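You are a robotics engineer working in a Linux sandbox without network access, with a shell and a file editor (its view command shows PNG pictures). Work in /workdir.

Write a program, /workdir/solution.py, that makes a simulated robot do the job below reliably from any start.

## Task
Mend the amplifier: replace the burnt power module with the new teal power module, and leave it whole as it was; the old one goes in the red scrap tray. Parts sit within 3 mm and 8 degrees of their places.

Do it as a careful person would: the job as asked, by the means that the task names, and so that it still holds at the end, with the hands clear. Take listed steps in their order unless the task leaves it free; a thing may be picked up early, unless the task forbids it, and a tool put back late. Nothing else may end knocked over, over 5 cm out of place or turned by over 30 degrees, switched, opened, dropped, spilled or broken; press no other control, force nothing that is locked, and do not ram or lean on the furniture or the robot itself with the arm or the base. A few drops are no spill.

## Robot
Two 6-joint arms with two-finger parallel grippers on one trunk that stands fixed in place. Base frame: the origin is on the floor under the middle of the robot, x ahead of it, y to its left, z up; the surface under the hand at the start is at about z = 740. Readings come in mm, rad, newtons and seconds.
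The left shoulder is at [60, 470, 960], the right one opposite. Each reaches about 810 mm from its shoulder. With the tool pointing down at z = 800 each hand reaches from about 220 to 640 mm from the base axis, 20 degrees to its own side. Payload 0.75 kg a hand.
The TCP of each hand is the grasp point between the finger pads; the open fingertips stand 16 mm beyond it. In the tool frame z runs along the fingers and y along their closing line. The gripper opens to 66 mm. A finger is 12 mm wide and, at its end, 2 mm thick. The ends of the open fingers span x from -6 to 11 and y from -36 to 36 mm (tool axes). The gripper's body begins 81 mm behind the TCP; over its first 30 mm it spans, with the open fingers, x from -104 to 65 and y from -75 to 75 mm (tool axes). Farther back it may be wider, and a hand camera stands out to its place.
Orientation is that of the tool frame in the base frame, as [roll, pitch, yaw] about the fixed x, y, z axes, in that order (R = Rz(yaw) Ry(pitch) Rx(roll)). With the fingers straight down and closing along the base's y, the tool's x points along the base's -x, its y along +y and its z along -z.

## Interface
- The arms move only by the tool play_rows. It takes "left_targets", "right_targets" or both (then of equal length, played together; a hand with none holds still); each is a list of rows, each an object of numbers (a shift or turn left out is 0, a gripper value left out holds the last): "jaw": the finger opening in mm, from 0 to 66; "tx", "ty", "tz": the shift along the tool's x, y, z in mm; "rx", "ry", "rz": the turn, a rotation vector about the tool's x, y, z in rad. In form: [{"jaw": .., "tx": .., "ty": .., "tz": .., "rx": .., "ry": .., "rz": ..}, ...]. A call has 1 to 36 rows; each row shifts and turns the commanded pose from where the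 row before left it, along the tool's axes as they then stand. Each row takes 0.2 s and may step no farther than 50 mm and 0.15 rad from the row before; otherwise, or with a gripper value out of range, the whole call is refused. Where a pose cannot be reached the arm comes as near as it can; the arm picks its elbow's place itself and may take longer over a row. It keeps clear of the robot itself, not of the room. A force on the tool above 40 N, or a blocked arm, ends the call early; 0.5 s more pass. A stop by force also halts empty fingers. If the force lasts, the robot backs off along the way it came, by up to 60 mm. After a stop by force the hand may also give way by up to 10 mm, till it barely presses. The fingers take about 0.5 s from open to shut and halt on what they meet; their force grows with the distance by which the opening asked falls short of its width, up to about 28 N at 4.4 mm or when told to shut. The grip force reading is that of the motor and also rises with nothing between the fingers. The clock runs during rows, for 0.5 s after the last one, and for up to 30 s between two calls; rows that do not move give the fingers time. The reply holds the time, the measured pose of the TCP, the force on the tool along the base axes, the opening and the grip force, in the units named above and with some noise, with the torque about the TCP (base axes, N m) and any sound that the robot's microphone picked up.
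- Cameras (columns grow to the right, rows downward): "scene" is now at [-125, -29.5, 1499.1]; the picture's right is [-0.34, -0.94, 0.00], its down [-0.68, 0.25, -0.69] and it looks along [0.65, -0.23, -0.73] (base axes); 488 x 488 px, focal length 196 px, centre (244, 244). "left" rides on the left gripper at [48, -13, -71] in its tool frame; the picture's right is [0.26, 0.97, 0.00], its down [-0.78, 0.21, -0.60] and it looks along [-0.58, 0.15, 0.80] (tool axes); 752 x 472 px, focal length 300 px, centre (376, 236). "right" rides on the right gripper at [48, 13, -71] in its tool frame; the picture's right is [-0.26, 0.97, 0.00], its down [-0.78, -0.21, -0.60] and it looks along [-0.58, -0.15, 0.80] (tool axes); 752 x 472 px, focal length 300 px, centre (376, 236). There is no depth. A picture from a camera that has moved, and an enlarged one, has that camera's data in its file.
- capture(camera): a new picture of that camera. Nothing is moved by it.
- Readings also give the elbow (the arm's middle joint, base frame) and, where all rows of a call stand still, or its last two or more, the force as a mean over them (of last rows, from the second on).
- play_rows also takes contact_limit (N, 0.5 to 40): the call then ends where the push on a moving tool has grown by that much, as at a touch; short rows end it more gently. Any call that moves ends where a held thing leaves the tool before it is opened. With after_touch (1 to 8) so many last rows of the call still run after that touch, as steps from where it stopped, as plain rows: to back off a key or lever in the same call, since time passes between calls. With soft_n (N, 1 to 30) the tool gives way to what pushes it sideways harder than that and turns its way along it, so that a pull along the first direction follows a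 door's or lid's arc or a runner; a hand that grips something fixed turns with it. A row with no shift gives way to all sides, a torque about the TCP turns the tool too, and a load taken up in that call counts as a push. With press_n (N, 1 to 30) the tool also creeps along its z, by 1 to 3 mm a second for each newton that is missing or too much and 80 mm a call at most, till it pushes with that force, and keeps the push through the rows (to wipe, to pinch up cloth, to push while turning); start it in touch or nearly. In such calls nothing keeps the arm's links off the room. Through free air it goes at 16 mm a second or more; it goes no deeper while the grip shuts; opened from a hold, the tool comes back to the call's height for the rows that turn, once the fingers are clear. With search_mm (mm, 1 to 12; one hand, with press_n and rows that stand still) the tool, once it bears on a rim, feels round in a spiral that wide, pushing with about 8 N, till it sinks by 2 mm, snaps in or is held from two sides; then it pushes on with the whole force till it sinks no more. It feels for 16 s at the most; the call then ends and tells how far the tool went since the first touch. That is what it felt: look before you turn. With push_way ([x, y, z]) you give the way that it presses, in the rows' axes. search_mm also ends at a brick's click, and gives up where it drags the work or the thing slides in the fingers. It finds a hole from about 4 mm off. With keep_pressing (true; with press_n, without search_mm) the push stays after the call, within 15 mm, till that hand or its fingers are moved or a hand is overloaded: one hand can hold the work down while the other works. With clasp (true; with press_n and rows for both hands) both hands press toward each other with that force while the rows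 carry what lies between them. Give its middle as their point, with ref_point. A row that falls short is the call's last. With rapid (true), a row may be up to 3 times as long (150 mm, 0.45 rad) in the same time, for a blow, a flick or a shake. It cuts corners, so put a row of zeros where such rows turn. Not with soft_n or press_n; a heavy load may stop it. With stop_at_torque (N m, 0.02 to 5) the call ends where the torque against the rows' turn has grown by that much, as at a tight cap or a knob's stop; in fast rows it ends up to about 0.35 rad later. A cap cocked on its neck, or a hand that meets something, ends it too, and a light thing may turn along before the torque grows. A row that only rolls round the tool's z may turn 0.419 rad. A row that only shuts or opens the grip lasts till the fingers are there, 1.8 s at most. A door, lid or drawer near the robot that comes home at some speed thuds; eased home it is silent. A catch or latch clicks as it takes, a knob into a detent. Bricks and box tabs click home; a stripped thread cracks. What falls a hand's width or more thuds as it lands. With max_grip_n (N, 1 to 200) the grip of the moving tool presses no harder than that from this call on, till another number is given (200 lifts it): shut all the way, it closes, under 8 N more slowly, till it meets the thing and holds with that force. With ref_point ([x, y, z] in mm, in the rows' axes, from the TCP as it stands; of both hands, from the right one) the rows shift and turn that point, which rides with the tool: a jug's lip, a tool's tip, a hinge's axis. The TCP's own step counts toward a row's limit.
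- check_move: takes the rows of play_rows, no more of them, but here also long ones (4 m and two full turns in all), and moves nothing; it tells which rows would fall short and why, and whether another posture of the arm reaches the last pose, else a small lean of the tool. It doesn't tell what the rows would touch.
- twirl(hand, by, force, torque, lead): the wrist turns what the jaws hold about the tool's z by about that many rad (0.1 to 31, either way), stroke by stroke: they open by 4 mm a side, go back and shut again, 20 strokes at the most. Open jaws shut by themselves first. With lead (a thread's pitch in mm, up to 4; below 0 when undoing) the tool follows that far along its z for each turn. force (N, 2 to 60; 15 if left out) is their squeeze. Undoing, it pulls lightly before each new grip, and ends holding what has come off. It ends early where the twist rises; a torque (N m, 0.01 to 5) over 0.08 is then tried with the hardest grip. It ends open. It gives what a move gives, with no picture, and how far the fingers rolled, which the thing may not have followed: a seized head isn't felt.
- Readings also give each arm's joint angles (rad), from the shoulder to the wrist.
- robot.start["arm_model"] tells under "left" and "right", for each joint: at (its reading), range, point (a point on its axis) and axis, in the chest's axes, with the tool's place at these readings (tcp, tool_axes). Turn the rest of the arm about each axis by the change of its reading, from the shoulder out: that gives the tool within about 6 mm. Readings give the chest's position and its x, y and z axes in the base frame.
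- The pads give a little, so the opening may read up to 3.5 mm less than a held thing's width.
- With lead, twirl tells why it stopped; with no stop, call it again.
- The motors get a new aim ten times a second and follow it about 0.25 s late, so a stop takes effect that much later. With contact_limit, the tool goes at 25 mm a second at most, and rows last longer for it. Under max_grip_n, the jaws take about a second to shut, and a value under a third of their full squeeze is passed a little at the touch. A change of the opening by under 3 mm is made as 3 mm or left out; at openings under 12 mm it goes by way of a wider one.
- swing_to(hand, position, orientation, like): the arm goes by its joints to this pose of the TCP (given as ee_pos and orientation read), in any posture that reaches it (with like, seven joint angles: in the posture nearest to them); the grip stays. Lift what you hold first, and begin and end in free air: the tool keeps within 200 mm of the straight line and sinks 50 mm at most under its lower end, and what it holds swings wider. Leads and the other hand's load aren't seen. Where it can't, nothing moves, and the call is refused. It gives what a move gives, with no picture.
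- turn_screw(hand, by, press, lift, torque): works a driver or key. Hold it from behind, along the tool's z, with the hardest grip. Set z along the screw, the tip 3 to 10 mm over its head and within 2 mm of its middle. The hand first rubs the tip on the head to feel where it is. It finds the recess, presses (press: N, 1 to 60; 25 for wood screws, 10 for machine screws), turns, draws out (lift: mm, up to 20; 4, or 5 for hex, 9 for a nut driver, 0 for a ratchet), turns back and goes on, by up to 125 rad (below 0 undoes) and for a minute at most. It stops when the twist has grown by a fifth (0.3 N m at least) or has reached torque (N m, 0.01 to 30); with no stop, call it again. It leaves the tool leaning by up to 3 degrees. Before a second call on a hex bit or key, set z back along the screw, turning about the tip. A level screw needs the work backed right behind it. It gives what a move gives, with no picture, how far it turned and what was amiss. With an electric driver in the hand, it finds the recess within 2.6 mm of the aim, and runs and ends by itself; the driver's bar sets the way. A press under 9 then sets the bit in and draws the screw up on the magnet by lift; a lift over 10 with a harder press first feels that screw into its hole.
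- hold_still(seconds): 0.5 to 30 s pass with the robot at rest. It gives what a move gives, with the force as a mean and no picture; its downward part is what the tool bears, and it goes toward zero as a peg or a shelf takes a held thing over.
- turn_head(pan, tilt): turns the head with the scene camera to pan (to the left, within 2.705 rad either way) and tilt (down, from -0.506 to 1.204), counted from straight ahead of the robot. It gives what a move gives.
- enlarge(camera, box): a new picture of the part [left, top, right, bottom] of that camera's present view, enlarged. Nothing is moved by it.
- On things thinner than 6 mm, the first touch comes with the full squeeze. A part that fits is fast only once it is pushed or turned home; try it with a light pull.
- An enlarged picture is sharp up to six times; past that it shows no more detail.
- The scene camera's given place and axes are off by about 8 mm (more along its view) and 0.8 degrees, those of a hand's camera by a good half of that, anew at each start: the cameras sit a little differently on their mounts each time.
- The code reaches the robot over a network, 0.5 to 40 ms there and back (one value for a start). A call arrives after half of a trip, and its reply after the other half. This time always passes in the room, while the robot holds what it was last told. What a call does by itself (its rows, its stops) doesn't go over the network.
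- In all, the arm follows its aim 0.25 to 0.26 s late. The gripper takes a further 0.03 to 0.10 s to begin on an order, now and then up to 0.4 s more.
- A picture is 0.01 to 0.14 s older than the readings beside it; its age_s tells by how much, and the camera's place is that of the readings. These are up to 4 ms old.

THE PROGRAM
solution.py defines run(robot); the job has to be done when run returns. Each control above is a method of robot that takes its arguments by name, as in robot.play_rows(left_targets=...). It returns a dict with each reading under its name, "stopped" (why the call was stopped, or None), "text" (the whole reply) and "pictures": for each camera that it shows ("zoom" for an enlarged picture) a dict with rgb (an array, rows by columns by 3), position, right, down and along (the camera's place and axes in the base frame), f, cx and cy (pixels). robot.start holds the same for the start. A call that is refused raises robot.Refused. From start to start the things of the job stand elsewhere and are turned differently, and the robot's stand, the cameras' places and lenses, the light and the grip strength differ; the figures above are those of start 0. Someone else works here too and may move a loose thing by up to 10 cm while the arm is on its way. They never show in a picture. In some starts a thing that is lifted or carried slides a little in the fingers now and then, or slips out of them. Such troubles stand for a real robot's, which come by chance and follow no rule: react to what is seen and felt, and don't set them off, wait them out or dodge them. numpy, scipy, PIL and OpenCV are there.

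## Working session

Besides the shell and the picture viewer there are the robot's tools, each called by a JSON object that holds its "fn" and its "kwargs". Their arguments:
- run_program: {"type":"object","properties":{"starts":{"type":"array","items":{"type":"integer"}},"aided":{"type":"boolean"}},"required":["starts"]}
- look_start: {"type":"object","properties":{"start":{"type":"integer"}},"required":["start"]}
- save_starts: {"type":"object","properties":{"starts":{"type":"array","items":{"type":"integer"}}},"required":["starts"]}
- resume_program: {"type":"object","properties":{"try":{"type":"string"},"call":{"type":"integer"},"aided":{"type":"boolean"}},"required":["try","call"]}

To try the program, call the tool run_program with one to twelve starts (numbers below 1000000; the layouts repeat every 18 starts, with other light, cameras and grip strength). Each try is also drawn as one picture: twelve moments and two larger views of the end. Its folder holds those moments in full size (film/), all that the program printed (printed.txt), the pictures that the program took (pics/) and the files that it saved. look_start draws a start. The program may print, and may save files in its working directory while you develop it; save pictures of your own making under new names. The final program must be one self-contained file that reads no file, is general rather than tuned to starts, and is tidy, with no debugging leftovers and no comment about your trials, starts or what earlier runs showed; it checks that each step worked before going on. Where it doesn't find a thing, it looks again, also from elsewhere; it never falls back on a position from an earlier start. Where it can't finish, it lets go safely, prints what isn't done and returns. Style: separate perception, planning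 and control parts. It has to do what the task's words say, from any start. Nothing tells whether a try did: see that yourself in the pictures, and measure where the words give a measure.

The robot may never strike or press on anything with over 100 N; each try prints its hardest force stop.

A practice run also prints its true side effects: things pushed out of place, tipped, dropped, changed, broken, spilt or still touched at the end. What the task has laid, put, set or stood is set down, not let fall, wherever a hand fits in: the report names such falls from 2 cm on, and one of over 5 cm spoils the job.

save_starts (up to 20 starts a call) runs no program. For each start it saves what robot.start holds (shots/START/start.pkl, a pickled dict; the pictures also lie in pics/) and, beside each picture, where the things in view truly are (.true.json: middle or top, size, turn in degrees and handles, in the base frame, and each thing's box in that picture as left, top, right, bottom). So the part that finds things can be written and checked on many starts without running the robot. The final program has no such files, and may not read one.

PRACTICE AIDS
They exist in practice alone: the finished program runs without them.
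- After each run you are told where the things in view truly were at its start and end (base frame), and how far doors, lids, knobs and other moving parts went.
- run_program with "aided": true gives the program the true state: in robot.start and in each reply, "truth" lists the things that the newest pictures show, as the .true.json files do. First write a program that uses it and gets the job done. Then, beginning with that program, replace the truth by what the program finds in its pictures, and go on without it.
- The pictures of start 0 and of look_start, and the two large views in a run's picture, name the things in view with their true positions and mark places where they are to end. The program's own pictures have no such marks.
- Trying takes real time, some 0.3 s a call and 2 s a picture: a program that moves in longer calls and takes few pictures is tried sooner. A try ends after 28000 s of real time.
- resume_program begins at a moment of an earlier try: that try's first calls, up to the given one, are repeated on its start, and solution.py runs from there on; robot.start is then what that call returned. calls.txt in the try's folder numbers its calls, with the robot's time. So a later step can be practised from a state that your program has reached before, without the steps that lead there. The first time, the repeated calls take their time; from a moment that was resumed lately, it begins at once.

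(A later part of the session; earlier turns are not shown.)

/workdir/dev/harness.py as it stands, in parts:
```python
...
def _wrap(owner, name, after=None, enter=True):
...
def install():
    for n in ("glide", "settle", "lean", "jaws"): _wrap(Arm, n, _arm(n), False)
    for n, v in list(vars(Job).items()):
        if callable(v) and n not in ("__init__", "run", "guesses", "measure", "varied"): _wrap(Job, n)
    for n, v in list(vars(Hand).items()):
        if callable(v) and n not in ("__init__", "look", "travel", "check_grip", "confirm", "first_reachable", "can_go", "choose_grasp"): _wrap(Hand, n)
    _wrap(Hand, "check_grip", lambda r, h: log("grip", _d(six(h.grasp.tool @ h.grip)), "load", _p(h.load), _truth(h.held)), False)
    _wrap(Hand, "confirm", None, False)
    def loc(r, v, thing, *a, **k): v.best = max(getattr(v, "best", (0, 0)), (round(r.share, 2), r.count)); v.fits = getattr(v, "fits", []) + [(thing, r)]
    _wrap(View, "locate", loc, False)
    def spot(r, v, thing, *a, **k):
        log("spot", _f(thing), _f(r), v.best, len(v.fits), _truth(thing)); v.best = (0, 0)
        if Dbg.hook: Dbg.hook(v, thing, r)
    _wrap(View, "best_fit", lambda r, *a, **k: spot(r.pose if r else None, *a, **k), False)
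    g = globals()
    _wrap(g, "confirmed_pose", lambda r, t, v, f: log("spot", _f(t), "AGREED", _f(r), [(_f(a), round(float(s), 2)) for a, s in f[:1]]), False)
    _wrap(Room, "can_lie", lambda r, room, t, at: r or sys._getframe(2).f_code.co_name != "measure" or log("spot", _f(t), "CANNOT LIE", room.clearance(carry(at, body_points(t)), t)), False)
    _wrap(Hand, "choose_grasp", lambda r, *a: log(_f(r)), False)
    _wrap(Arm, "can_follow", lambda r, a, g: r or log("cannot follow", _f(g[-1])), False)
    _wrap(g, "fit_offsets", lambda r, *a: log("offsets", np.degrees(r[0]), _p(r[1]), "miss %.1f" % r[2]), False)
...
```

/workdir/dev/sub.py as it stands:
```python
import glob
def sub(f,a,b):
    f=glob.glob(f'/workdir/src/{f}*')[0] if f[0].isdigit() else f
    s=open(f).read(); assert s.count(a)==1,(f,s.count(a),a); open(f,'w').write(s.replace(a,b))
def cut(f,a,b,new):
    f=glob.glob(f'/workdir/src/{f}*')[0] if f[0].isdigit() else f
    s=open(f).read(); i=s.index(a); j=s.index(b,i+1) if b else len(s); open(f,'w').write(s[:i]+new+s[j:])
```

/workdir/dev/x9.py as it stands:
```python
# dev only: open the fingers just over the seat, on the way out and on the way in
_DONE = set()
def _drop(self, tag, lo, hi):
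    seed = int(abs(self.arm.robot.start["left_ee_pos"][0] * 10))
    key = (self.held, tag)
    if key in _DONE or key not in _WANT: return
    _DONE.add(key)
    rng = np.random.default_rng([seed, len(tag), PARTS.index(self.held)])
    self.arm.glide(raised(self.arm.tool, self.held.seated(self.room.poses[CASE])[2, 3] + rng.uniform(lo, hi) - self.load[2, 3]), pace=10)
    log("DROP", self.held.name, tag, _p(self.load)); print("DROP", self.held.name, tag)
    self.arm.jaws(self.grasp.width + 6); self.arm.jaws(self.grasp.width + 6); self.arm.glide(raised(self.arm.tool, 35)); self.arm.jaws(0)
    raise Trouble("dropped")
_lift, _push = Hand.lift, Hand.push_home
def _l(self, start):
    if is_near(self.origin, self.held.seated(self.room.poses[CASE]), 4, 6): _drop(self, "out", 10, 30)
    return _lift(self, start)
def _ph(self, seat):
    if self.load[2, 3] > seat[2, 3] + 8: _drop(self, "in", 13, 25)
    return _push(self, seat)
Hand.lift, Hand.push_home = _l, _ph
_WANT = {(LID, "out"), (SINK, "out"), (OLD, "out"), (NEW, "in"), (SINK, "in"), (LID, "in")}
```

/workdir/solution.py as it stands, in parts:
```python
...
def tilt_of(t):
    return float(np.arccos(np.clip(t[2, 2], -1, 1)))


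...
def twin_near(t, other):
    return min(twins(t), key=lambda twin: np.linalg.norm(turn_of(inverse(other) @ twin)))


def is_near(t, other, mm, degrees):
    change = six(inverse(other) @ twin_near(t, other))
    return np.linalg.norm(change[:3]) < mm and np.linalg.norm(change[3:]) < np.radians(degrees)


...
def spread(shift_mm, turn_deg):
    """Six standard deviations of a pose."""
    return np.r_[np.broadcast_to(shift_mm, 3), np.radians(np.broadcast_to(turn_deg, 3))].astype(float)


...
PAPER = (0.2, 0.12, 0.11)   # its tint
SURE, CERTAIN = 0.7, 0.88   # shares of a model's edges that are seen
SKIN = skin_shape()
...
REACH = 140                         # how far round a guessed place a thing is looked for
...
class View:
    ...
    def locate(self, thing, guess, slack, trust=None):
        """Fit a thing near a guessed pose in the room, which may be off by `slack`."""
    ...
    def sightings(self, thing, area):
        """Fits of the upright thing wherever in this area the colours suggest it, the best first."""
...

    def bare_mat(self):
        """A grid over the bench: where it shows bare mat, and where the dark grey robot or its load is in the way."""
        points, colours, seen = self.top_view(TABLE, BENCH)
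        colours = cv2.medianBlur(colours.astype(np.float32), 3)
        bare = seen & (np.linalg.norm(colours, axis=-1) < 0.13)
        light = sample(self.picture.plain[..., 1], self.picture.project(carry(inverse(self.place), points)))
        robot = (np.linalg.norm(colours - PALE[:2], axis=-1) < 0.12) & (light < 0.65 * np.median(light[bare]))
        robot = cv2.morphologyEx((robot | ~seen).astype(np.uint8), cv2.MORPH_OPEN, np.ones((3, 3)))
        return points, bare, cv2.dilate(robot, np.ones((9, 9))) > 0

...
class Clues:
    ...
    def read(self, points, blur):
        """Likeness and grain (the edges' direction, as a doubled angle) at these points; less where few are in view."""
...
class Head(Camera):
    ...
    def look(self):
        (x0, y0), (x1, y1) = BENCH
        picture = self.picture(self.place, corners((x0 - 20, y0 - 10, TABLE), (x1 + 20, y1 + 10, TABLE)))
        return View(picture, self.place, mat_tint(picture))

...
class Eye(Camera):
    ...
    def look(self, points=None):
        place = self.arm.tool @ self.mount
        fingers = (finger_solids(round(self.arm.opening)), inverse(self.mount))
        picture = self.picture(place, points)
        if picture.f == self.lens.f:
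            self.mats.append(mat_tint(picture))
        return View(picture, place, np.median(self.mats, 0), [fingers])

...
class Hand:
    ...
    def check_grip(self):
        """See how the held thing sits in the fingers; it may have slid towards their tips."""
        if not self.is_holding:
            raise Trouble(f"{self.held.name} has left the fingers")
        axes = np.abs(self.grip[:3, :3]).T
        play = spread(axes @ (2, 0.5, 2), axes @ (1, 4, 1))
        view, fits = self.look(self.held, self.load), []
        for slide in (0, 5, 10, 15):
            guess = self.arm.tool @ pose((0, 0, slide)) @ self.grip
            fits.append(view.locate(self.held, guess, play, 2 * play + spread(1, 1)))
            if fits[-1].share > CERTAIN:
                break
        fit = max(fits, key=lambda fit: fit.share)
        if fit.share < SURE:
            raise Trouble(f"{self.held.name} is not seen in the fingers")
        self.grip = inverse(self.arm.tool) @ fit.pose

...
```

View /workdir/runs/050_start184/pics/477_zoom.png

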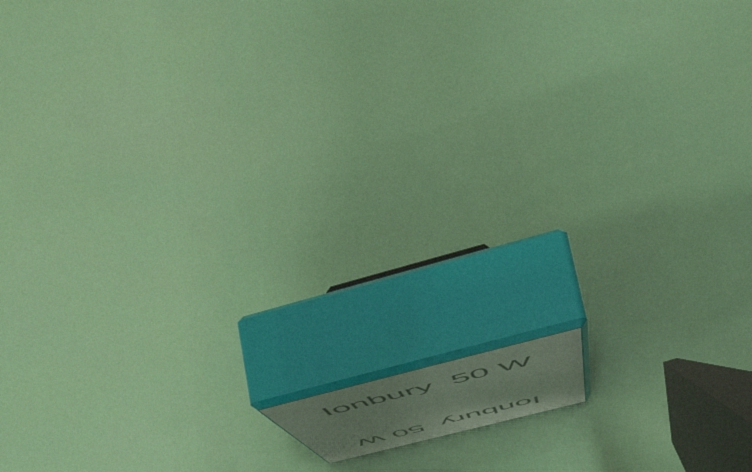

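```bash
cd /workdir && cat src/20_edges.py | sed -n 1,256p; grep -n "def fallen_module_shape" -B32 -A22 src/30_shapes.py
```

```text
# ---------------------------------------------------------------------------
# Perception: fitting edge models to pictures
# ---------------------------------------------------------------------------

BRIGHT = np.array([1, 1, 1]) / 3.0     # colour steps across an edge, on log(r, g, b)
BLUE = np.array([-0.5, -1.5, 2.0])
RED = np.array([1.0, -1.0, 0.0])
TEAL = np.array([-1.0, 0.5, 0.5])
GREY = np.array([1.5, -3.0, 1.5])
ANY = np.zeros(3)                      # a step either way


class Picture:
    """One camera picture with its lens data."""

    def __init__(self, data):
        self.rgb = np.asarray(data["rgb"])
        self.f, self.centre = float(data["f"]), np.array([data["cx"], data["cy"]], float)
        self.size = np.array(self.rgb.shape[1::-1])
        self.pose = np.eye(4)
        axes = np.column_stack([data["right"], data["down"], data["along"]])
        self.pose[:3, :3] = Rotation.from_matrix(axes).as_matrix()
        self.pose[:3, 3] = data["position"]
        self.plain = self.rgb.astype(np.float32)
        self.log = np.log(self.plain + 20)
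        self._blurred = {}

    def blurred(self, sigma):
        if sigma not in self._blurred:
            self._blurred[sigma] = cv2.GaussianBlur(self.log, (0, 0), sigma)
        return self._blurred[sigma]

    def project(self, points):
        return self.centre + self.f * points[..., :2] / np.maximum(points[..., 2:], 1.0)

    def rays(self, pixels):
        xy = (np.asarray(pixels, float) - self.centre) / self.f
        return np.concatenate([xy, np.ones_like(xy[..., :1])], -1)

    def inside(self, pixels, margin=3):
        return np.all((pixels > margin) & (pixels < self.size - margin), -1)


def sample(image, pixels):
    """The image's values at these places."""
    places = (pixels.reshape(-1, 2) - 0.5).astype(np.float32)
    count = len(places)
    places = np.resize(places, (count // 512 + 1, 512, 2))
    values = cv2.remap(image, places, None, cv2.INTER_LINEAR, borderMode=cv2.BORDER_REPLICATE)
    return values.reshape(-1, *image.shape[2:])[:count].reshape(*pixels.shape[:-1], *image.shape[2:])


class Solid:
    """A convex body that hides what is behind it."""

    def __init__(self, points):
        self.points = np.asarray(points, float)
        self.planes = np.unique(ConvexHull(self.points).equations.round(6), axis=0)

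    def entry(self, eye, points):
        """The share of the way from the eye to each point that is not blocked by the body."""
        at_eye = self.planes[:, :3] @ eye + self.planes[:, 3]
        rate = (points - eye) @ self.planes[:, :3].T
        cross = -at_eye / np.where(np.abs(rate) < 1e-9, 1e-9, rate)
        enter = np.where(rate <= -1e-9, cross, 0).max(-1, initial=0)
        leave = np.where(rate > -1e-9, cross, 1).min(-1, initial=1)
        return np.where(enter < leave, enter, 1)

    def hides(self, eye, points):
        return self.entry(eye, points) < 1


def block(low, high):
    return Solid(corners(low, high))


class Shape:
    """A thing as its visible edges: points, each with the edge's direction, the side on which
    its colour step falls, and the way that it has to face the camera, if any.
    Echoes are shifts after which many of the edges match again."""

    def __init__(self, step, echoes=()):
        self.step, self.echoes = step, echoes
        self.data = np.zeros((0, 5, 3))
        self.solids = []

    def _add(self, *columns):
        rows = np.stack(np.broadcast_arrays(*[np.asarray(c, float) for c in columns]), 1)
        self.data = np.concatenate([self.data, rows])

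    def line(self, a, b, side, colour, facing=(0, 0, 0)):
        a, b = np.asarray(a, float), np.asarray(b, float)
        count = max(2, round(np.linalg.norm(b - a) / self.step))
        self._add(a + np.outer((np.arange(count) + 0.5) / count, b - a), unit(b - a), side, colour, facing)

    def rectangle(self, half_x, half_y, z, colour, corner=1.0):
        for s in (-1, 1):
            self.line((s * half_x, corner - half_y, z), (s * half_x, half_y - corner, z), s * EX, colour)
            self.line((corner - half_x, s * half_y, z), (half_x - corner, s * half_y, z), s * EY, colour)

    def circle(self, middle, radius, colour):
        angles = np.linspace(0, 2 * np.pi, max(12, round(2 * np.pi * radius / self.step)), endpoint=False)
        out = np.column_stack([np.cos(angles), np.sin(angles), 0 * angles])
        self._add(middle + radius * out, np.cross(EZ, out), out, colour, (0, 0, 0))

    def visible(self, seen, screens=()):
        """The edge points in view when the thing has the pose `seen` in the camera's frame.
        Screens are (solids, pose in the camera's frame) of other things."""
        to_eye = unit(inverse(seen)[:3, 3] - self.data[:, 0])
        keep = self._turned_to(to_eye) & (carry(seen, self.data[:, 0])[:, 2] > 15)
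        rows, points = self.data[keep], (self.data[:, 0] + 0.6 * to_eye)[keep]
        hidden = np.zeros(len(rows), bool)
        for solids, at in [(self.solids, seen), *screens]:
            eye, there = inverse(at)[:3, 3], carry(inverse(at) @ seen, points)
            for solid in solids:
                hidden |= solid.hides(eye, there)
        return rows[~hidden]

    def _turned_to(self, to_eye):
        facing = self.data[:, 4]
        return (np.sum(facing * to_eye, 1) > 0.08) | ~facing.any(1)


class Outline(Shape):
    """Boxes with bevelled edges as their outlines, from whichever side they are seen."""

    def box(self, low, high, bevel, colour):
        insets = bevel * (1 - np.eye(3))
        faces = [corners(np.add(low, inset), np.subtract(high, inset)) for inset in insets]
        hull = ConvexHull(np.vstack(faces))
        for face, k in np.ndindex(hull.neighbors.shape):
            shown, hidden = hull.equations[[face, hull.neighbors[face, k]], :3]
            a, b = hull.points[np.delete(hull.simplices[face], k)]
            if shown @ hidden < 0.99 and np.linalg.norm(b - a) > 3:
                self.line(a, b, hidden, colour, shown)
        self.solids.append(block(np.add(low, bevel), np.subtract(high, bevel)))

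    def _turned_to(self, to_eye):
        return super()._turned_to(to_eye) & (np.sum(self.data[:, 2] * to_eye, 1) < 0)


def project_edges(picture, rows, turn, shift):
    """Places and normals in the picture (towards the falling side), for one pose or many."""
    points, along, side = (rows[:, k] @ np.swapaxes(turn, -1, -2) for k in range(3))
    points = points + shift[..., None, :]
    ray = points[..., :2] / np.maximum(points[..., 2:], 1.0)
    along, side = (v[..., :2] - ray * v[..., 2:] for v in (along, side))
    normal = unit(np.stack([-along[..., 1], along[..., 0]], -1))
    normal *= np.where(np.sum(normal * side, -1, keepdims=True) < 0, -1, 1)
    return points, picture.centre + picture.f * ray, normal


def step_strength(fall, colour):
    return np.where(colour.any(-1), np.sum(fall * colour, -1), np.abs(fall).max(-1) * 0.7)


def find_edges(picture, pixels, normal, colour, reach):
    """For each model point, how far along its normal the edge lies, and how clear that is."""
    pitch = max(0.5, reach / 12)
    gap = max(2, round(1.0 / pitch))
    steps = np.arange(-round(reach / pitch) - gap - 2, round(reach / pitch) + gap + 3) * pitch
    tangent = normal[:, ::-1] * (1, -1)
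    line = pixels[:, None] + steps[None, :, None] * normal[:, None]
    comb = np.stack([line + k * tangent[:, None] for k in (-2, 0, 2)])
    profile = sample(picture.log if pitch < 1 else picture.blurred(round(pitch)), comb).mean(0)
    strength = step_strength(profile[:, :-2 * gap] - profile[:, 2 * gap:], colour[:, None])
    offsets = steps[gap:-gap]
    peak = np.zeros(strength.shape, bool)
    peak[:, 2:-2] = (strength[:, 2:-2] >= strength[:, 1:-3]) & (strength[:, 2:-2] > strength[:, 3:-1])
    merit = np.tanh(strength / 0.35) * np.exp(-0.5 * (offsets / (0.7 * reach)) ** 2) * peak
    best = np.clip(merit.argmax(1), 2, len(offsets) - 3)
    index = np.arange(len(best))
    clear = np.clip((strength[index, best] - 0.03) / 0.12, 0, 1) * peak[index, best]
    if pitch >= 1:
        return offsets[best], clear
    profile = sample(picture.plain, comb).mean(0)
    fall = profile[:, :-2 * gap] - profile[:, 2 * gap:]
    near = best[:, None] + np.arange(-2, 3)
    height = np.sum(fall[index[:, None], near] * unit(fall[index, best])[:, None], -1)
    slope, bend = height @ (np.arange(-2, 3) / 10), height @ (np.array([2, -1, -2, -1, 2]) / 7)
    return offsets[best] + pitch * np.clip(-slope / np.minimum(bend, -1e-3), -2, 2), clear


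class Fit:
    """A pose in the camera's frame, the share of visible model points that lie on an edge, and their number."""

    def __init__(self, seen, share=0.0, count=0):
        self.seen, self.share, self.count = seen, float(share), count

    def merit(self):
        return self.share * np.sqrt(self.count)


def refine(views, seen, prior, sigma, screens=(), reaches=(12, 8, 5, 3, 3)):
    """Move the pose `seen` till the model lies on the pictures' edges.
    Views are (picture, shape), all taken from one place."""
    share, count = 0.0, 0
    for reach in reaches:
        found = []
        for picture, shape in views:
            rows = shape.visible(seen, screens)
            _, pixels, normal = project_edges(picture, rows, seen[:3, :3], seen[:3, 3])
            keep = picture.inside(pixels, reach + 2)
            if keep.any():
                offset, clear = find_edges(picture, pixels[keep], normal[keep], rows[keep, 3], reach)
                target = (pixels[keep] + offset[:, None] * normal[keep] - picture.centre) / picture.f
                found.append((rows[keep, 0], normal[keep], target, clear, np.full(len(clear), picture.f)))
        if sum(len(part[0]) for part in found) < 12:
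            return Fit(seen)
        local, normal, target, clear, focal = map(np.concatenate, zip(*found))
        for _ in range(4):
            points = carry(seen, local)
            ray = points[:, :2] / points[:, 2:]
            miss = focal * np.sum((target - ray) * normal, 1)
            pull = np.column_stack([normal, -np.sum(normal * ray, 1)]) * (focal / points[:, 2])[:, None] @ seen[:3, :3]
            jacobian = np.hstack([pull, np.cross(local, pull)])
            scale = reach / 4
            weight = clear / (1 + (miss / scale) ** 2) ** 2 / scale ** 2 * min(1.0, 100 / len(miss))
            step = np.linalg.solve(jacobian.T * weight @ jacobian + np.diag(sigma ** -2),
                                   jacobian.T @ (weight * miss) - six(inverse(prior) @ seen) / sigma ** 2)
            seen = seen @ pose(step[:3], step[3:])
        count = len(miss)
        share = np.mean(np.minimum(2 * clear, 1) * (np.abs(miss) < 1.3))
    return Fit(seen, share, count)


def coarse_scores(picture, rows, poses, blur):
    """How well each of many poses lies on the blurred picture's edges."""
    _, pixels, normal = project_edges(picture, rows, poses[:, :3, :3], poses[:, :3, 3])
    image = picture.blurred(blur)
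    fall = sample(image, pixels - 1.3 * blur * normal) - sample(image, pixels + 1.3 * blur * normal)
    return np.mean(np.tanh(step_strength(fall, rows[:, 3]) / 0.4) * picture.inside(pixels), 1)


def search(picture, shape, guesses, sigma, screens=(), blur=4, tries=6):
    """The best fit among many guessed poses, of which the first is the likeliest."""
    rows = shape.visible(guesses[0], screens)
    if len(rows) < 12:
        return Fit(guesses[0])
    rows = rows[np.linspace(0, len(rows) - 1, min(len(rows), 120)).astype(int)]
    scores = coarse_scores(picture, rows, guesses, blur)
    starts = [0, *np.argsort(-scores)[:tries]]
    reaches = (3 * blur, 2 * blur, 5, 3, 3)
    fits = [refine([(picture, shape)], guesses[k], guesses[k], sigma, screens, reaches) for k in starts]
    best = max(fits, key=Fit.merit)
    for echo in shape.echoes * 3:
        guess = best.seen @ pose(echo)
        best = max(best, refine([(picture, shape)], guess, guess, sigma, screens, (5, 3, 3)), key=Fit.merit)
    return best


def scatter(sigma, count, seed=0):
    """Small random poses with this spread; the first is no change."""
    draws = np.random.default_rng(seed).normal(size=(count, 6)) * sigma
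    draws[0] = 0
    return many_poses(draws[:, :3], Rotation.from_rotvec(draws[:, 3:]))
70-        shape.line((s * 19.85, -21, 20), (s * 19.85, 21, 20), s * EX, ANY, -s * EX)
71-        shape.line((s * 19.85, -21, 20), (s * 19.85, 21, 20), EZ, ANY, side)
72-        for e in (-1, 1):
73-            shape.line((e * 20.05, s * 24, 4), (e * 20.05, s * 36.5, 4), e * EX, ANY)
74-            shape.line((s * 19.85, e * 23, 5), (s * 19.85, e * 23, 19), e * EY, ANY, side)
75-            shape.circle((0, s * 31.1, 2 + 2 * e), 2.7, ANY)
76-    shape.step = 7
77-    for s, k in itertools.product((-1, 1), range(-3, 4)):
78-        shape.line((6.29 * k + s * 0.95, -21, 20), (6.29 * k + s * 0.95, 21, 20), s * EX, ANY, EZ)
79-    shape.solids = [block((-19.9, -22.9, 4), (19.9, 22.9, 19.5)), block((-19.4, -37.4, 0.6), (19.4, 37.4, 3.4))]
80-    return shape
81-
82-
83-def new_module_shape():
84-    """Origin: the middle of the white label on top."""
85-    shape = Shape(1.2)
86-    for s in (-1, 1):
87-        for colour, way in ((-TEAL, 1), (ANY, -1)):     # at a slant the teal border behind the label is hidden
88-            shape.line((s * 15, -19.5, 0), (s * 15, 19.5, 0), s * EX, colour, way * (s * EX + 1.2 * EZ))
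89-            shape.line((-13.5, s * 21, 0), (13.5, s * 21, 0), s * EY, colour, way * (s * EY + 1.2 * EZ))
90-        shape.line((s * 16, -20, -12.3), (s * 16, 20, -12.3), -EZ, TEAL, s * EX)
91-        shape.line((-14, s * 22, -12.3), (14, s * 22, -12.3), -EZ, TEAL, s * EY)
92-    return shape
93-
94-
95-def old_module_shape():
96-    """Origin: the middle of the scorched label on top."""
97-    shape = Shape(1.2)
98-    shape.rectangle(15, 21, 0, BRIGHT, 1.5)
99-    return shape
100-
101-
102:def fallen_module_shape(colour):
103-    """A module seen from the side or from below."""
104-    shape = Outline(1.2)
105-    shape.box(*BODY, 1.0, colour)
106-    shape.step = 0.7
107-    shape.box(*PLUG, 0.4, -BRIGHT)
108-    return shape
109-
110-
111-def skin_shape():
112-    """Points on a module's faces, at which its colour is read."""
113-    shape = Shape(2)
114-    shape.rectangle(13, 19, 0, ANY)
115-    shape.rectangle(13, 19, -13.3, ANY)
116-    shape.rectangle(16, 22, -6, ANY, 14)
117-    shape.solids = [block(np.add(BODY[0], 0.1), np.subtract(BODY[1], 0.1))]
118-    return shape
119-
120-
121-def tray_shape():
122-    """The tray's outline on the mat. Origin: the middle of its rim."""
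123-    shape = Shape(3)
124-    for s, (z, near) in itertools.product((-1, 1), ((0, -1), (-25, 1))):
```

```bash
cd /workdir && grep -n "best_fit\|\.spot(" src/*.py dev/harness.py | cut -c1-170; cat src/45_cameras.py src/50_chain.py src/00_head.py
```

```text
src/40_view.py:132:    def best_fit(self, thing, guess, reach=REACH, slack=None):
src/40_view.py:143:        fit = self.best_fit(thing, guess, reach, slack)
src/70_hand.py:73:                seen = self.look(thing).spot(thing, at, slack=spread(4, 1) if sightings else spread(12, 2.5))
src/70_hand.py:85:        at = self.look(thing, was).spot(thing, was, 0, slack)
src/80_job.py:199:            fit = views[-1].best_fit(thing, guess)
src/80_job.py:215:                at = self.right.look(other).spot(other, was)
dev/harness.py:88:    _wrap(View, "best_fit", lambda r, *a, **k: spot(r.pose if r else None, *a, **k), False)
# ---------------------------------------------------------------------------
# Perception: the cameras
# ---------------------------------------------------------------------------

def frame_round(lens, points):
    """The box of the picture that holds these points, or None if it is nearly the whole."""
    pixels = np.clip(lens.project(points), 0, lens.size)
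    part = max((np.ptp(pixels, axis=0) / lens.size).max(), 0.2)
    if part > 0.8:
        return None
    half = part * lens.size / 2
    middle = np.clip((pixels.min(0) + pixels.max(0)) / 2, half, lens.size - half)
    return [int(round(v)) for v in (*(middle - half), *(middle + half))]


class Camera:
    def __init__(self, robot, name):
        self.robot, self.name = robot, name
        self.lens = Picture(robot.start["pictures"][name])

    def picture(self, place, points=None):
        """A new picture; enlarged round these points in the room, if any are given."""
        box = None if points is None else frame_round(self.lens, carry(inverse(place), points))
        if box is None:
            return Picture(self.robot.capture(camera=self.name)["pictures"][self.name])
        return Picture(self.robot.enlarge(camera=self.name, box=box)["pictures"]["zoom"])


class Head(Camera):
    """The scene camera: it sees the whole bench, but roughly."""

    def __init__(self, robot):
        super().__init__(robot, "scene")
        self.place = self.lens.pose
        self.grid, self.bare = None, False

    def look(self):
        (x0, y0), (x1, y1) = BENCH
        picture = self.picture(self.place, corners((x0 - 20, y0 - 10, TABLE), (x1 + 20, y1 + 10, TABLE)))
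        return View(picture, self.place, mat_tint(picture))

    def map_mat(self, view):
        """Note where the mat is bare; what the robot hides stays as it was last seen."""
        self.grid, bare, hidden = view.bare_mat()
        self.bare = bare | (hidden & self.bare)

    def correct(self, seen, true):
        self.place = shifted(self.place, (true - seen)[:3, 3] * (1, 1, 0))


class Eye(Camera):
    """The camera on a hand. Its place on the hand is measured on the fingers' outlines."""

    def __init__(self, robot, arm):
        super().__init__(robot, arm.side)
        self.arm = arm
        self.mount = inverse(arm.read_pose) @ self.lens.pose
        self.mats = [mat_tint(self.lens)]

    def look(self, points=None):
        place = self.arm.tool @ self.mount
        fingers = (finger_solids(round(self.arm.opening)), inverse(self.mount))
        picture = self.picture(place, points)
        if picture.f == self.lens.f:
            self.mats.append(mat_tint(picture))
        return View(picture, place, np.median(self.mats, 0), [fingers])

    def fit_mount(self, views):
        """Takes (picture, opening) pairs; tells whether the fingers were seen in them."""
        given, views = inverse(self.mount), [(picture, finger_shape(opening)) for picture, opening in views]
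        rough = search(*views[-1], given @ scatter(spread(5, 0.3), 4000), spread(10, 0.5), blur=5)
        fit = refine(views, rough.seen, given, spread(4, 0.3), reaches=(5, 3, 3, 2))
        if fit.share > SURE:
            self.mount = inverse(fit.seen)
        return fit.share > SURE


def fit_offsets(chain, sightings, height):
    """From sightings (read angles, pose in the tool's frame) of one thing that lies level at a
    known height: the joints' offsets, the thing's pose, and the worst miss in mm.
    A sighting that does not go with the others is left out."""
    def misses(x):
        gaps = [gap(flat(x[6], x[7], height, x[8]), chain.forward(angles + x[:6])[0] @ seen) for angles, seen in sightings]
        return np.r_[(np.array(gaps) / spread(0.6, 0.2)).ravel(), x[:6] / np.radians([0.3, 1.5, 2, 3, 3, 3])]

    first = chain.forward(sightings[0][0])[0] @ sightings[0][1]
    start = np.r_[np.zeros(6), first[:2, 3], yaw_of(first)]
    best = least_squares(misses, start, loss="soft_l1", f_scale=2.0, x_scale=[0.01] * 6 + [1, 1, 0.01])
    miss = 0.6 * np.abs(best.fun[:-6]).max()
    if miss > 2 and len(sightings) > 3:
        subsets = itertools.combinations(sightings, len(sightings) - 1)
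        return min((fit_offsets(chain, subset, height) for subset in subsets), key=lambda fit: fit[2])
    return best.x[:6], flat(best.x[6], best.x[7], height, best.x[8]), miss


# ---------------------------------------------------------------------------
# Planning: the arm's kinematics
# ---------------------------------------------------------------------------

LEVER = np.array([1, 1, 1, 100, 100, 100.0])     # mm that a unit of each part of a gap counts as
DOWN = np.diag([-1.0, 1, -1, 1])


def pointing_down(position, yaw, lean=0):
    """The tool's pose with the fingers down. At yaw 0 they close along y; they lean about that line (degrees)."""
    return flat(*position, np.radians(yaw)) @ DOWN @ pose(turn=(0, np.radians(lean), 0))


class Chain:
    """An arm's six moving joints."""

    def __init__(self, model, chest):
        self.moving = [k for k, axis in enumerate(model["axis"]) if np.any(axis)]
        self.at, self.range, axes, points = (
            np.array(model[key], float)[self.moving] for key in ("at", "range", "axis", "point"))
        self.axes, self.points = unit(axes), points + chest
        self.tool = pose(np.add(model["tcp"], chest), Rotation.from_matrix(np.transpose(model["tool_axes"])).as_rotvec())

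    def forward(self, angles):
        """The tool's pose and its Jacobian."""
        link, axes, points = np.eye(4), [], []
        for axis, point, change in zip(self.axes, self.points, angles - self.at):
            axes.append(link[:3, :3] @ axis)
            points.append(carry(link, point))
            turn = pose(turn=axis * change)
            link = link @ shifted(turn, point - carry(turn, point))
        tool = link @ self.tool
        return tool, np.vstack([np.cross(axes, tool[:3, 3] - np.array(points)).T, np.transpose(axes)])

    def solve(self, goal, angles):
        """Joint angles near the given ones that give this pose, or None."""
        for _ in range(40):
            tool, jacobian = self.forward(angles)
            miss = gap(goal, tool)
            if np.abs(miss * LEVER).max() < 0.005:
                return angles if np.all((angles > self.range[:, 0]) & (angles < self.range[:, 1])) else None
            step = np.linalg.lstsq(jacobian, miss, rcond=None)[0]
            angles = angles + step / max(1.0, np.abs(step).max() / 0.3)
        return None

    def ease(self, goal):
        """How freely the arm moves at this pose (mm/rad): little if it is stretched, folded or at a joint's end."""
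        angles = self.solve(goal, self.at)
        if angles is None or np.abs(angles[:, None] - self.range).min() < 0.06:
            return 0.0
        return np.linalg.svd(self.forward(angles)[1] * LEVER[:, None], compute_uv=False).min()
"""Mends the amplifier: lid and heat sink off, burnt module into the scrap tray, new module in,
heat sink and lid back on. The right hand does the work; the left holds the case down."""
import collections
import contextlib
import dataclasses
import functools
import itertools

import cv2
import numpy as np
from scipy.optimize import least_squares
from scipy.spatial import ConvexHull
from scipy.spatial.transform import Rotation
```

```bash
cd /workdir && cat > tmp/ed.py <<'E'
from sub import *
cut('40','    def best_fit(','    def bare_mat(','''    def near_fit(self, thing, guess, slack=None):
        if slack is None:
            slack = spread(3, (1.5, 1.5, 3)) if thing.seat else spread((3, 3, 0.7), (0.25, 0.25, 3))
        return self.locate(thing, guess, slack, 3 * slack)

    def best_fit(self, thing, guess, slack=None):
        """A sure fit of the thing at the guessed pose, else round it; None if there is none."""
        fits = [self.near_fit(thing, guess, slack)]
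        if not fits[0].certain:
            fits += self.sightings(thing, (guess[:2, 3] - REACH, guess[:2, 3] + REACH))
        return max((fit for fit in fits if fit.sure), key=lambda fit: fit.rank, default=None)

    def spot(self, thing, guess, slack=None):
        """The pose of that fit, the same way round as the guess."""
        fit = self.best_fit(thing, guess, slack)
        return fit and twin_near(fit.pose, guess)

    def recognise(self, thing, was, slack=None):
        """Likewise for a thing that was just measured. A toppled one shows less, which is enough if it has not moved."""
        fit = self.near_fit(thing, was, slack)
        unmoved = fit.share > LIKELY and tilt_of(was) > thing.askew and is_near(fit.pose, was, 2.5, 4)
        return twin_near(fit.pose, was) if fit.sure or unmoved else None

''')
sub('40',"SURE, CERTAIN = 0.7, 0.88   # shares of a model's edges that are seen","LIKELY, SURE, CERTAIN = 0.53, 0.7, 0.88     # shares of a model's edges that are seen")
sub('70',"self.look(thing, was).spot(thing, was, 0, slack)","self.look(thing, was).recognise(thing, was, slack)")
sub('70',"if fit.share < SURE:","if fit.share < (SURE if self.grasp.fits_case else LIKELY):")
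sub('dev/harness.py','''    g = globals()
''','''    _wrap(View, "recognise", spot, False)
    g = globals()
''')
E
PYTHONPATH=$PYTHONPATH:dev:. python3 tmp/ed.py && EXTRA=dev/x9.py python3 build.py && python3 -c "import ast;ast.parse(open('solution.py').read())"; cat build.py
```

```text
import glob,sys,os
src=''.join(open(f).read().rstrip('\n')+'\n\n\n' for f in sorted(glob.glob('/workdir/src/*.py'))).rstrip('\n')+'\n'
if 'clean' not in sys.argv:
    if os.environ.get('EXTRA'): src+=open(os.environ['EXTRA']).read()
    src+=open('/workdir/dev/harness.py').read()
    if len(sys.argv)>2: src+=f'\nRESUME=("/workdir/runs/{sys.argv[1]}",{sys.argv[2]})\n'
open('/workdir/solution.py','w').write(src)
```

{"fn": "run_program", "kwargs": {"starts": [184,189,187,188], "aided": true}}

```text
start 184: the program ran to its end; ended at 583 s after 507 calls; force stops 0; side effects: none; picture: runs/051_start184/film.png
truly, at the start (base frame, mm): teal power module middle [288.0, -157.0, 750.0], turned 135.0 degrees; amplifier lid middle [405.0, -30.0, 810.0], turned -90.0 degrees; red scrap tray top [475.0, -300.0, 744.0], turned -90.0 degrees; amplifier middle [399.0, -30.0, 770.0], turned -90.0 degrees; red scrap tray middle [475.0, -300.0, 753.0], turned -90.0 degrees; module carrier middle [335.0, -245.0, 746.0], turned -90.0 degrees; leaflet middle [685.0, -87.0, 873.0], turned -94.0 degrees
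truly, at the end (base frame, mm): teal power module middle [408.0, -56.0, 762.0], turned -89.0 degrees; heat sink middle [408.0, -56.0, 782.0], turned -89.0 degrees; amplifier lid middle [407.0, -28.0, 810.0], turned -89.0 degrees; burnt power module middle [466.0, -294.0, 760.0], turned -90.0 degrees; red scrap tray top [475.0, -300.0, 744.0], turned -90.0 degrees; module carrier middle [335.0, -245.0, 746.0], turned -90.0 degrees; red scrap tray middle [475.0, -300.0, 753.0], turned -90.0 degrees; amplifier middle [401.0, -28.0, 770.0], turned -89.0 degrees
DROP the lid out
take off the lid: dropped
DROP the heat sink out
take off the heat sink: dropped
DROP the burnt module out
put the burnt module in the scrap tray: dropped
DROP the new module in
fit the new module: dropped
DROP the heat sink in
refit the heat sink: dropped
DROP the lid in
refit the lid: dropped
The amplifier is mended.

start 189: the program ran to its end; ended at 769 s after 671 calls; force stops 0; side effects: none; picture: runs/051_start189/film.png
truly, at the start (base frame, mm): teal power module middle [314.0, -347.0, 750.0], turned 61.0 degrees; amplifier lid middle [355.0, -30.0, 810.0], turned -90.0 degrees; red scrap tray top [425.0, -300.0, 744.0], turned -90.0 degrees; amplifier middle [349.0, -30.0, 770.0], turned -90.0 degrees; module carrier middle [285.0, -245.0, 746.0], turned -90.0 degrees; red scrap tray middle [425.0, -300.0, 753.0], turned -90.0 degrees; leaflet middle [611.0, 26.0, 873.0], turned -106.0 degrees
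truly, at the end (base frame, mm): teal power module middle [360.0, -55.0, 762.0], turned 92.0 degrees; heat sink middle [360.0, -55.0, 782.0], turned -88.0 degrees; amplifier lid middle [359.0, -27.0, 810.0], turned -88.0 degrees; burnt power module middle [426.0, -293.0, 760.0], turned -89.0 degrees; red scrap tray top [434.0, -298.0, 744.0], turned -90.0 degrees; red scrap tray middle [434.0, -298.0, 753.0], turned -90.0 degrees; module carrier middle [285.0, -245.0, 746.0], turned -90.0 degrees; amplifier middle [353.0, -28.0, 770.0], turned -88.0 degrees
DROP the lid out
take off the lid: dropped
DROP the heat sink out
take off the heat sink: dropped
DROP the burnt module out
put the burnt module in the scrap tray: dropped
DROP the new module in
fit the new module: dropped
fit the new module: the fingers cannot get at the new module
DROP the heat sink in
refit the heat sink: dropped
DROP the lid in
refit the lid: dropped
The amplifier is mended.

start 187: the program ran to its end; ended at 698 s after 625 calls; force stops 0; side effects: none; picture: runs/051_start187/film.png
truly, at the start (base frame, mm): teal power module middle [340.0, -178.0, 750.0], turned 98.0 degrees; amplifier lid middle [405.0, -30.0, 810.0], turned -90.0 degrees; red scrap tray top [475.0, -300.0, 744.0], turned -90.0 degrees; amplifier middle [399.0, -30.0, 770.0], turned -90.0 degrees; red scrap tray middle [475.0, -300.0, 753.0], turned -90.0 degrees; module carrier middle [290.0, -208.0, 746.0], turned -101.0 degrees; leaflet middle [646.0, -5.0, 873.0], turned -87.0 degrees
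truly, at the end (base frame, mm): teal power module middle [406.0, -57.0, 762.0], turned -89.0 degrees; heat sink middle [406.0, -57.0, 782.0], turned -90.0 degrees; amplifier lid middle [406.0, -29.0, 810.0], turned -90.0 degrees; burnt power module middle [477.0, -295.0, 754.0], turned -90.0 degrees; red scrap tray top [475.0, -300.0, 744.0], turned -90.0 degrees; red scrap tray middle [475.0, -300.0, 753.0], turned -90.0 degrees; module carrier middle [290.0, -208.0, 746.0], turned -101.0 degrees; amplifier middle [400.0, -29.0, 770.0], turned -90.0 degrees
DROP the lid out
take off the lid: dropped
DROP the heat sink out
take off the heat sink: dropped
DROP the burnt module out
put the burnt module in the scrap tray: dropped
put the burnt module in the scrap tray: the scrap tray is no longer seen where it was
fit the new module: the new module is no longer seen where it was
DROP the new module in
fit the new module: dropped
DROP the heat sink in
refit the heat sink: dropped
DROP the lid in
refit the lid: dropped
The amplifier is mended.

start 188: the program ran to its end; ended at 764 s after 666 calls; force stops 0; side effects: none; picture: runs/051_start188/film.png
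truly, at the start (base frame, mm): teal power module middle [338.0, -309.0, 750.0], turned 79.0 degrees; amplifier lid middle [405.0, -30.0, 810.0], turned -90.0 degrees; red scrap tray top [475.0, -300.0, 744.0], turned -90.0 degrees; amplifier middle [399.0, -30.0, 770.0], turned -90.0 degrees; leaflet middle [627.0, 79.0, 873.0], turned -77.0 degrees; module carrier middle [335.0, -245.0, 746.0], turned -90.0 degrees; red scrap tray middle [475.0, -300.0, 753.0], turned -90.0 degrees
truly, at the end (base frame, mm): teal power module middle [408.0, -57.0, 762.0], turned 89.0 degrees; heat sink middle [408.0, -57.0, 782.0], turned -90.0 degrees; amplifier lid middle [408.0, -29.0, 810.0], turned -89.0 degrees; burnt power module middle [478.0, -295.0, 754.0], turned -134.0 degrees; red scrap tray top [476.0, -300.0, 744.0], turned -90.0 degrees; module carrier middle [335.0, -245.0, 746.0], turned -90.0 degrees; red scrap tray middle [476.0, -300.0, 753.0], turned -90.0 degrees; amplifier middle [402.0, -29.0, 770.0], turned -90.0 degrees
DROP the lid out
take off the lid: dropped
DROP the heat sink out
take off the heat sink: dropped
DROP the burnt module out
put the burnt module in the scrap tray: dropped
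DROP the new module in
fit the new module: dropped
DROP the heat sink in
refit the heat sink: dropped
DROP the lid in
refit the lid: dropped
The amplifier is mended.
```

```bash
cd /workdir && python3 build.py && grep -h "spot scrap\|lower_onto" runs/051_start189/log.txt | sed -E 's/ +/ /g' | cut -c1-130 | head
```

```text
 70 lower_onto [440.0 -470.0 748.4 y-90.0 t0.0]
 143 lower_onto [560.0 -310.0 740.0 y0.0 t0.0]
 255 spot scrap tray [415.5 -293.4 761.7 y0.7 t1.5] (1.0, 53) 2 true(425 -300 753 y0 t0)
 259 spot scrap tray [415.5 -293.5 762.8 y0.5 t0.2] (1.0, 42) 1 true(425 -300 753 y0 t0)
 259 lower_onto [403.7 -293.5 755.7 y0.7 t90.0]
 274 spot scrap tray [420.7 -297.0 762.4 y0.4 t0.4] (1.0, 78) 1 true(425 -300 753 y0 t0)
 282 spot scrap tray [423.2 -290.9 760.2 y0.5 t0.6] (1.0, 37) 1 true(425 -300 753 y0 t0)
 396 lower_onto [290.0 -351.8 756.0 y90.0 t90.0]
 414 spot scrap tray [424.0 -295.8 761.1 y1.0 t0.7] (1.0, 58) 1 true(425 -300 753 y0 t0)
 433 lower_onto [300.0 -350.0 760.3 y0.0 t0.0]
```

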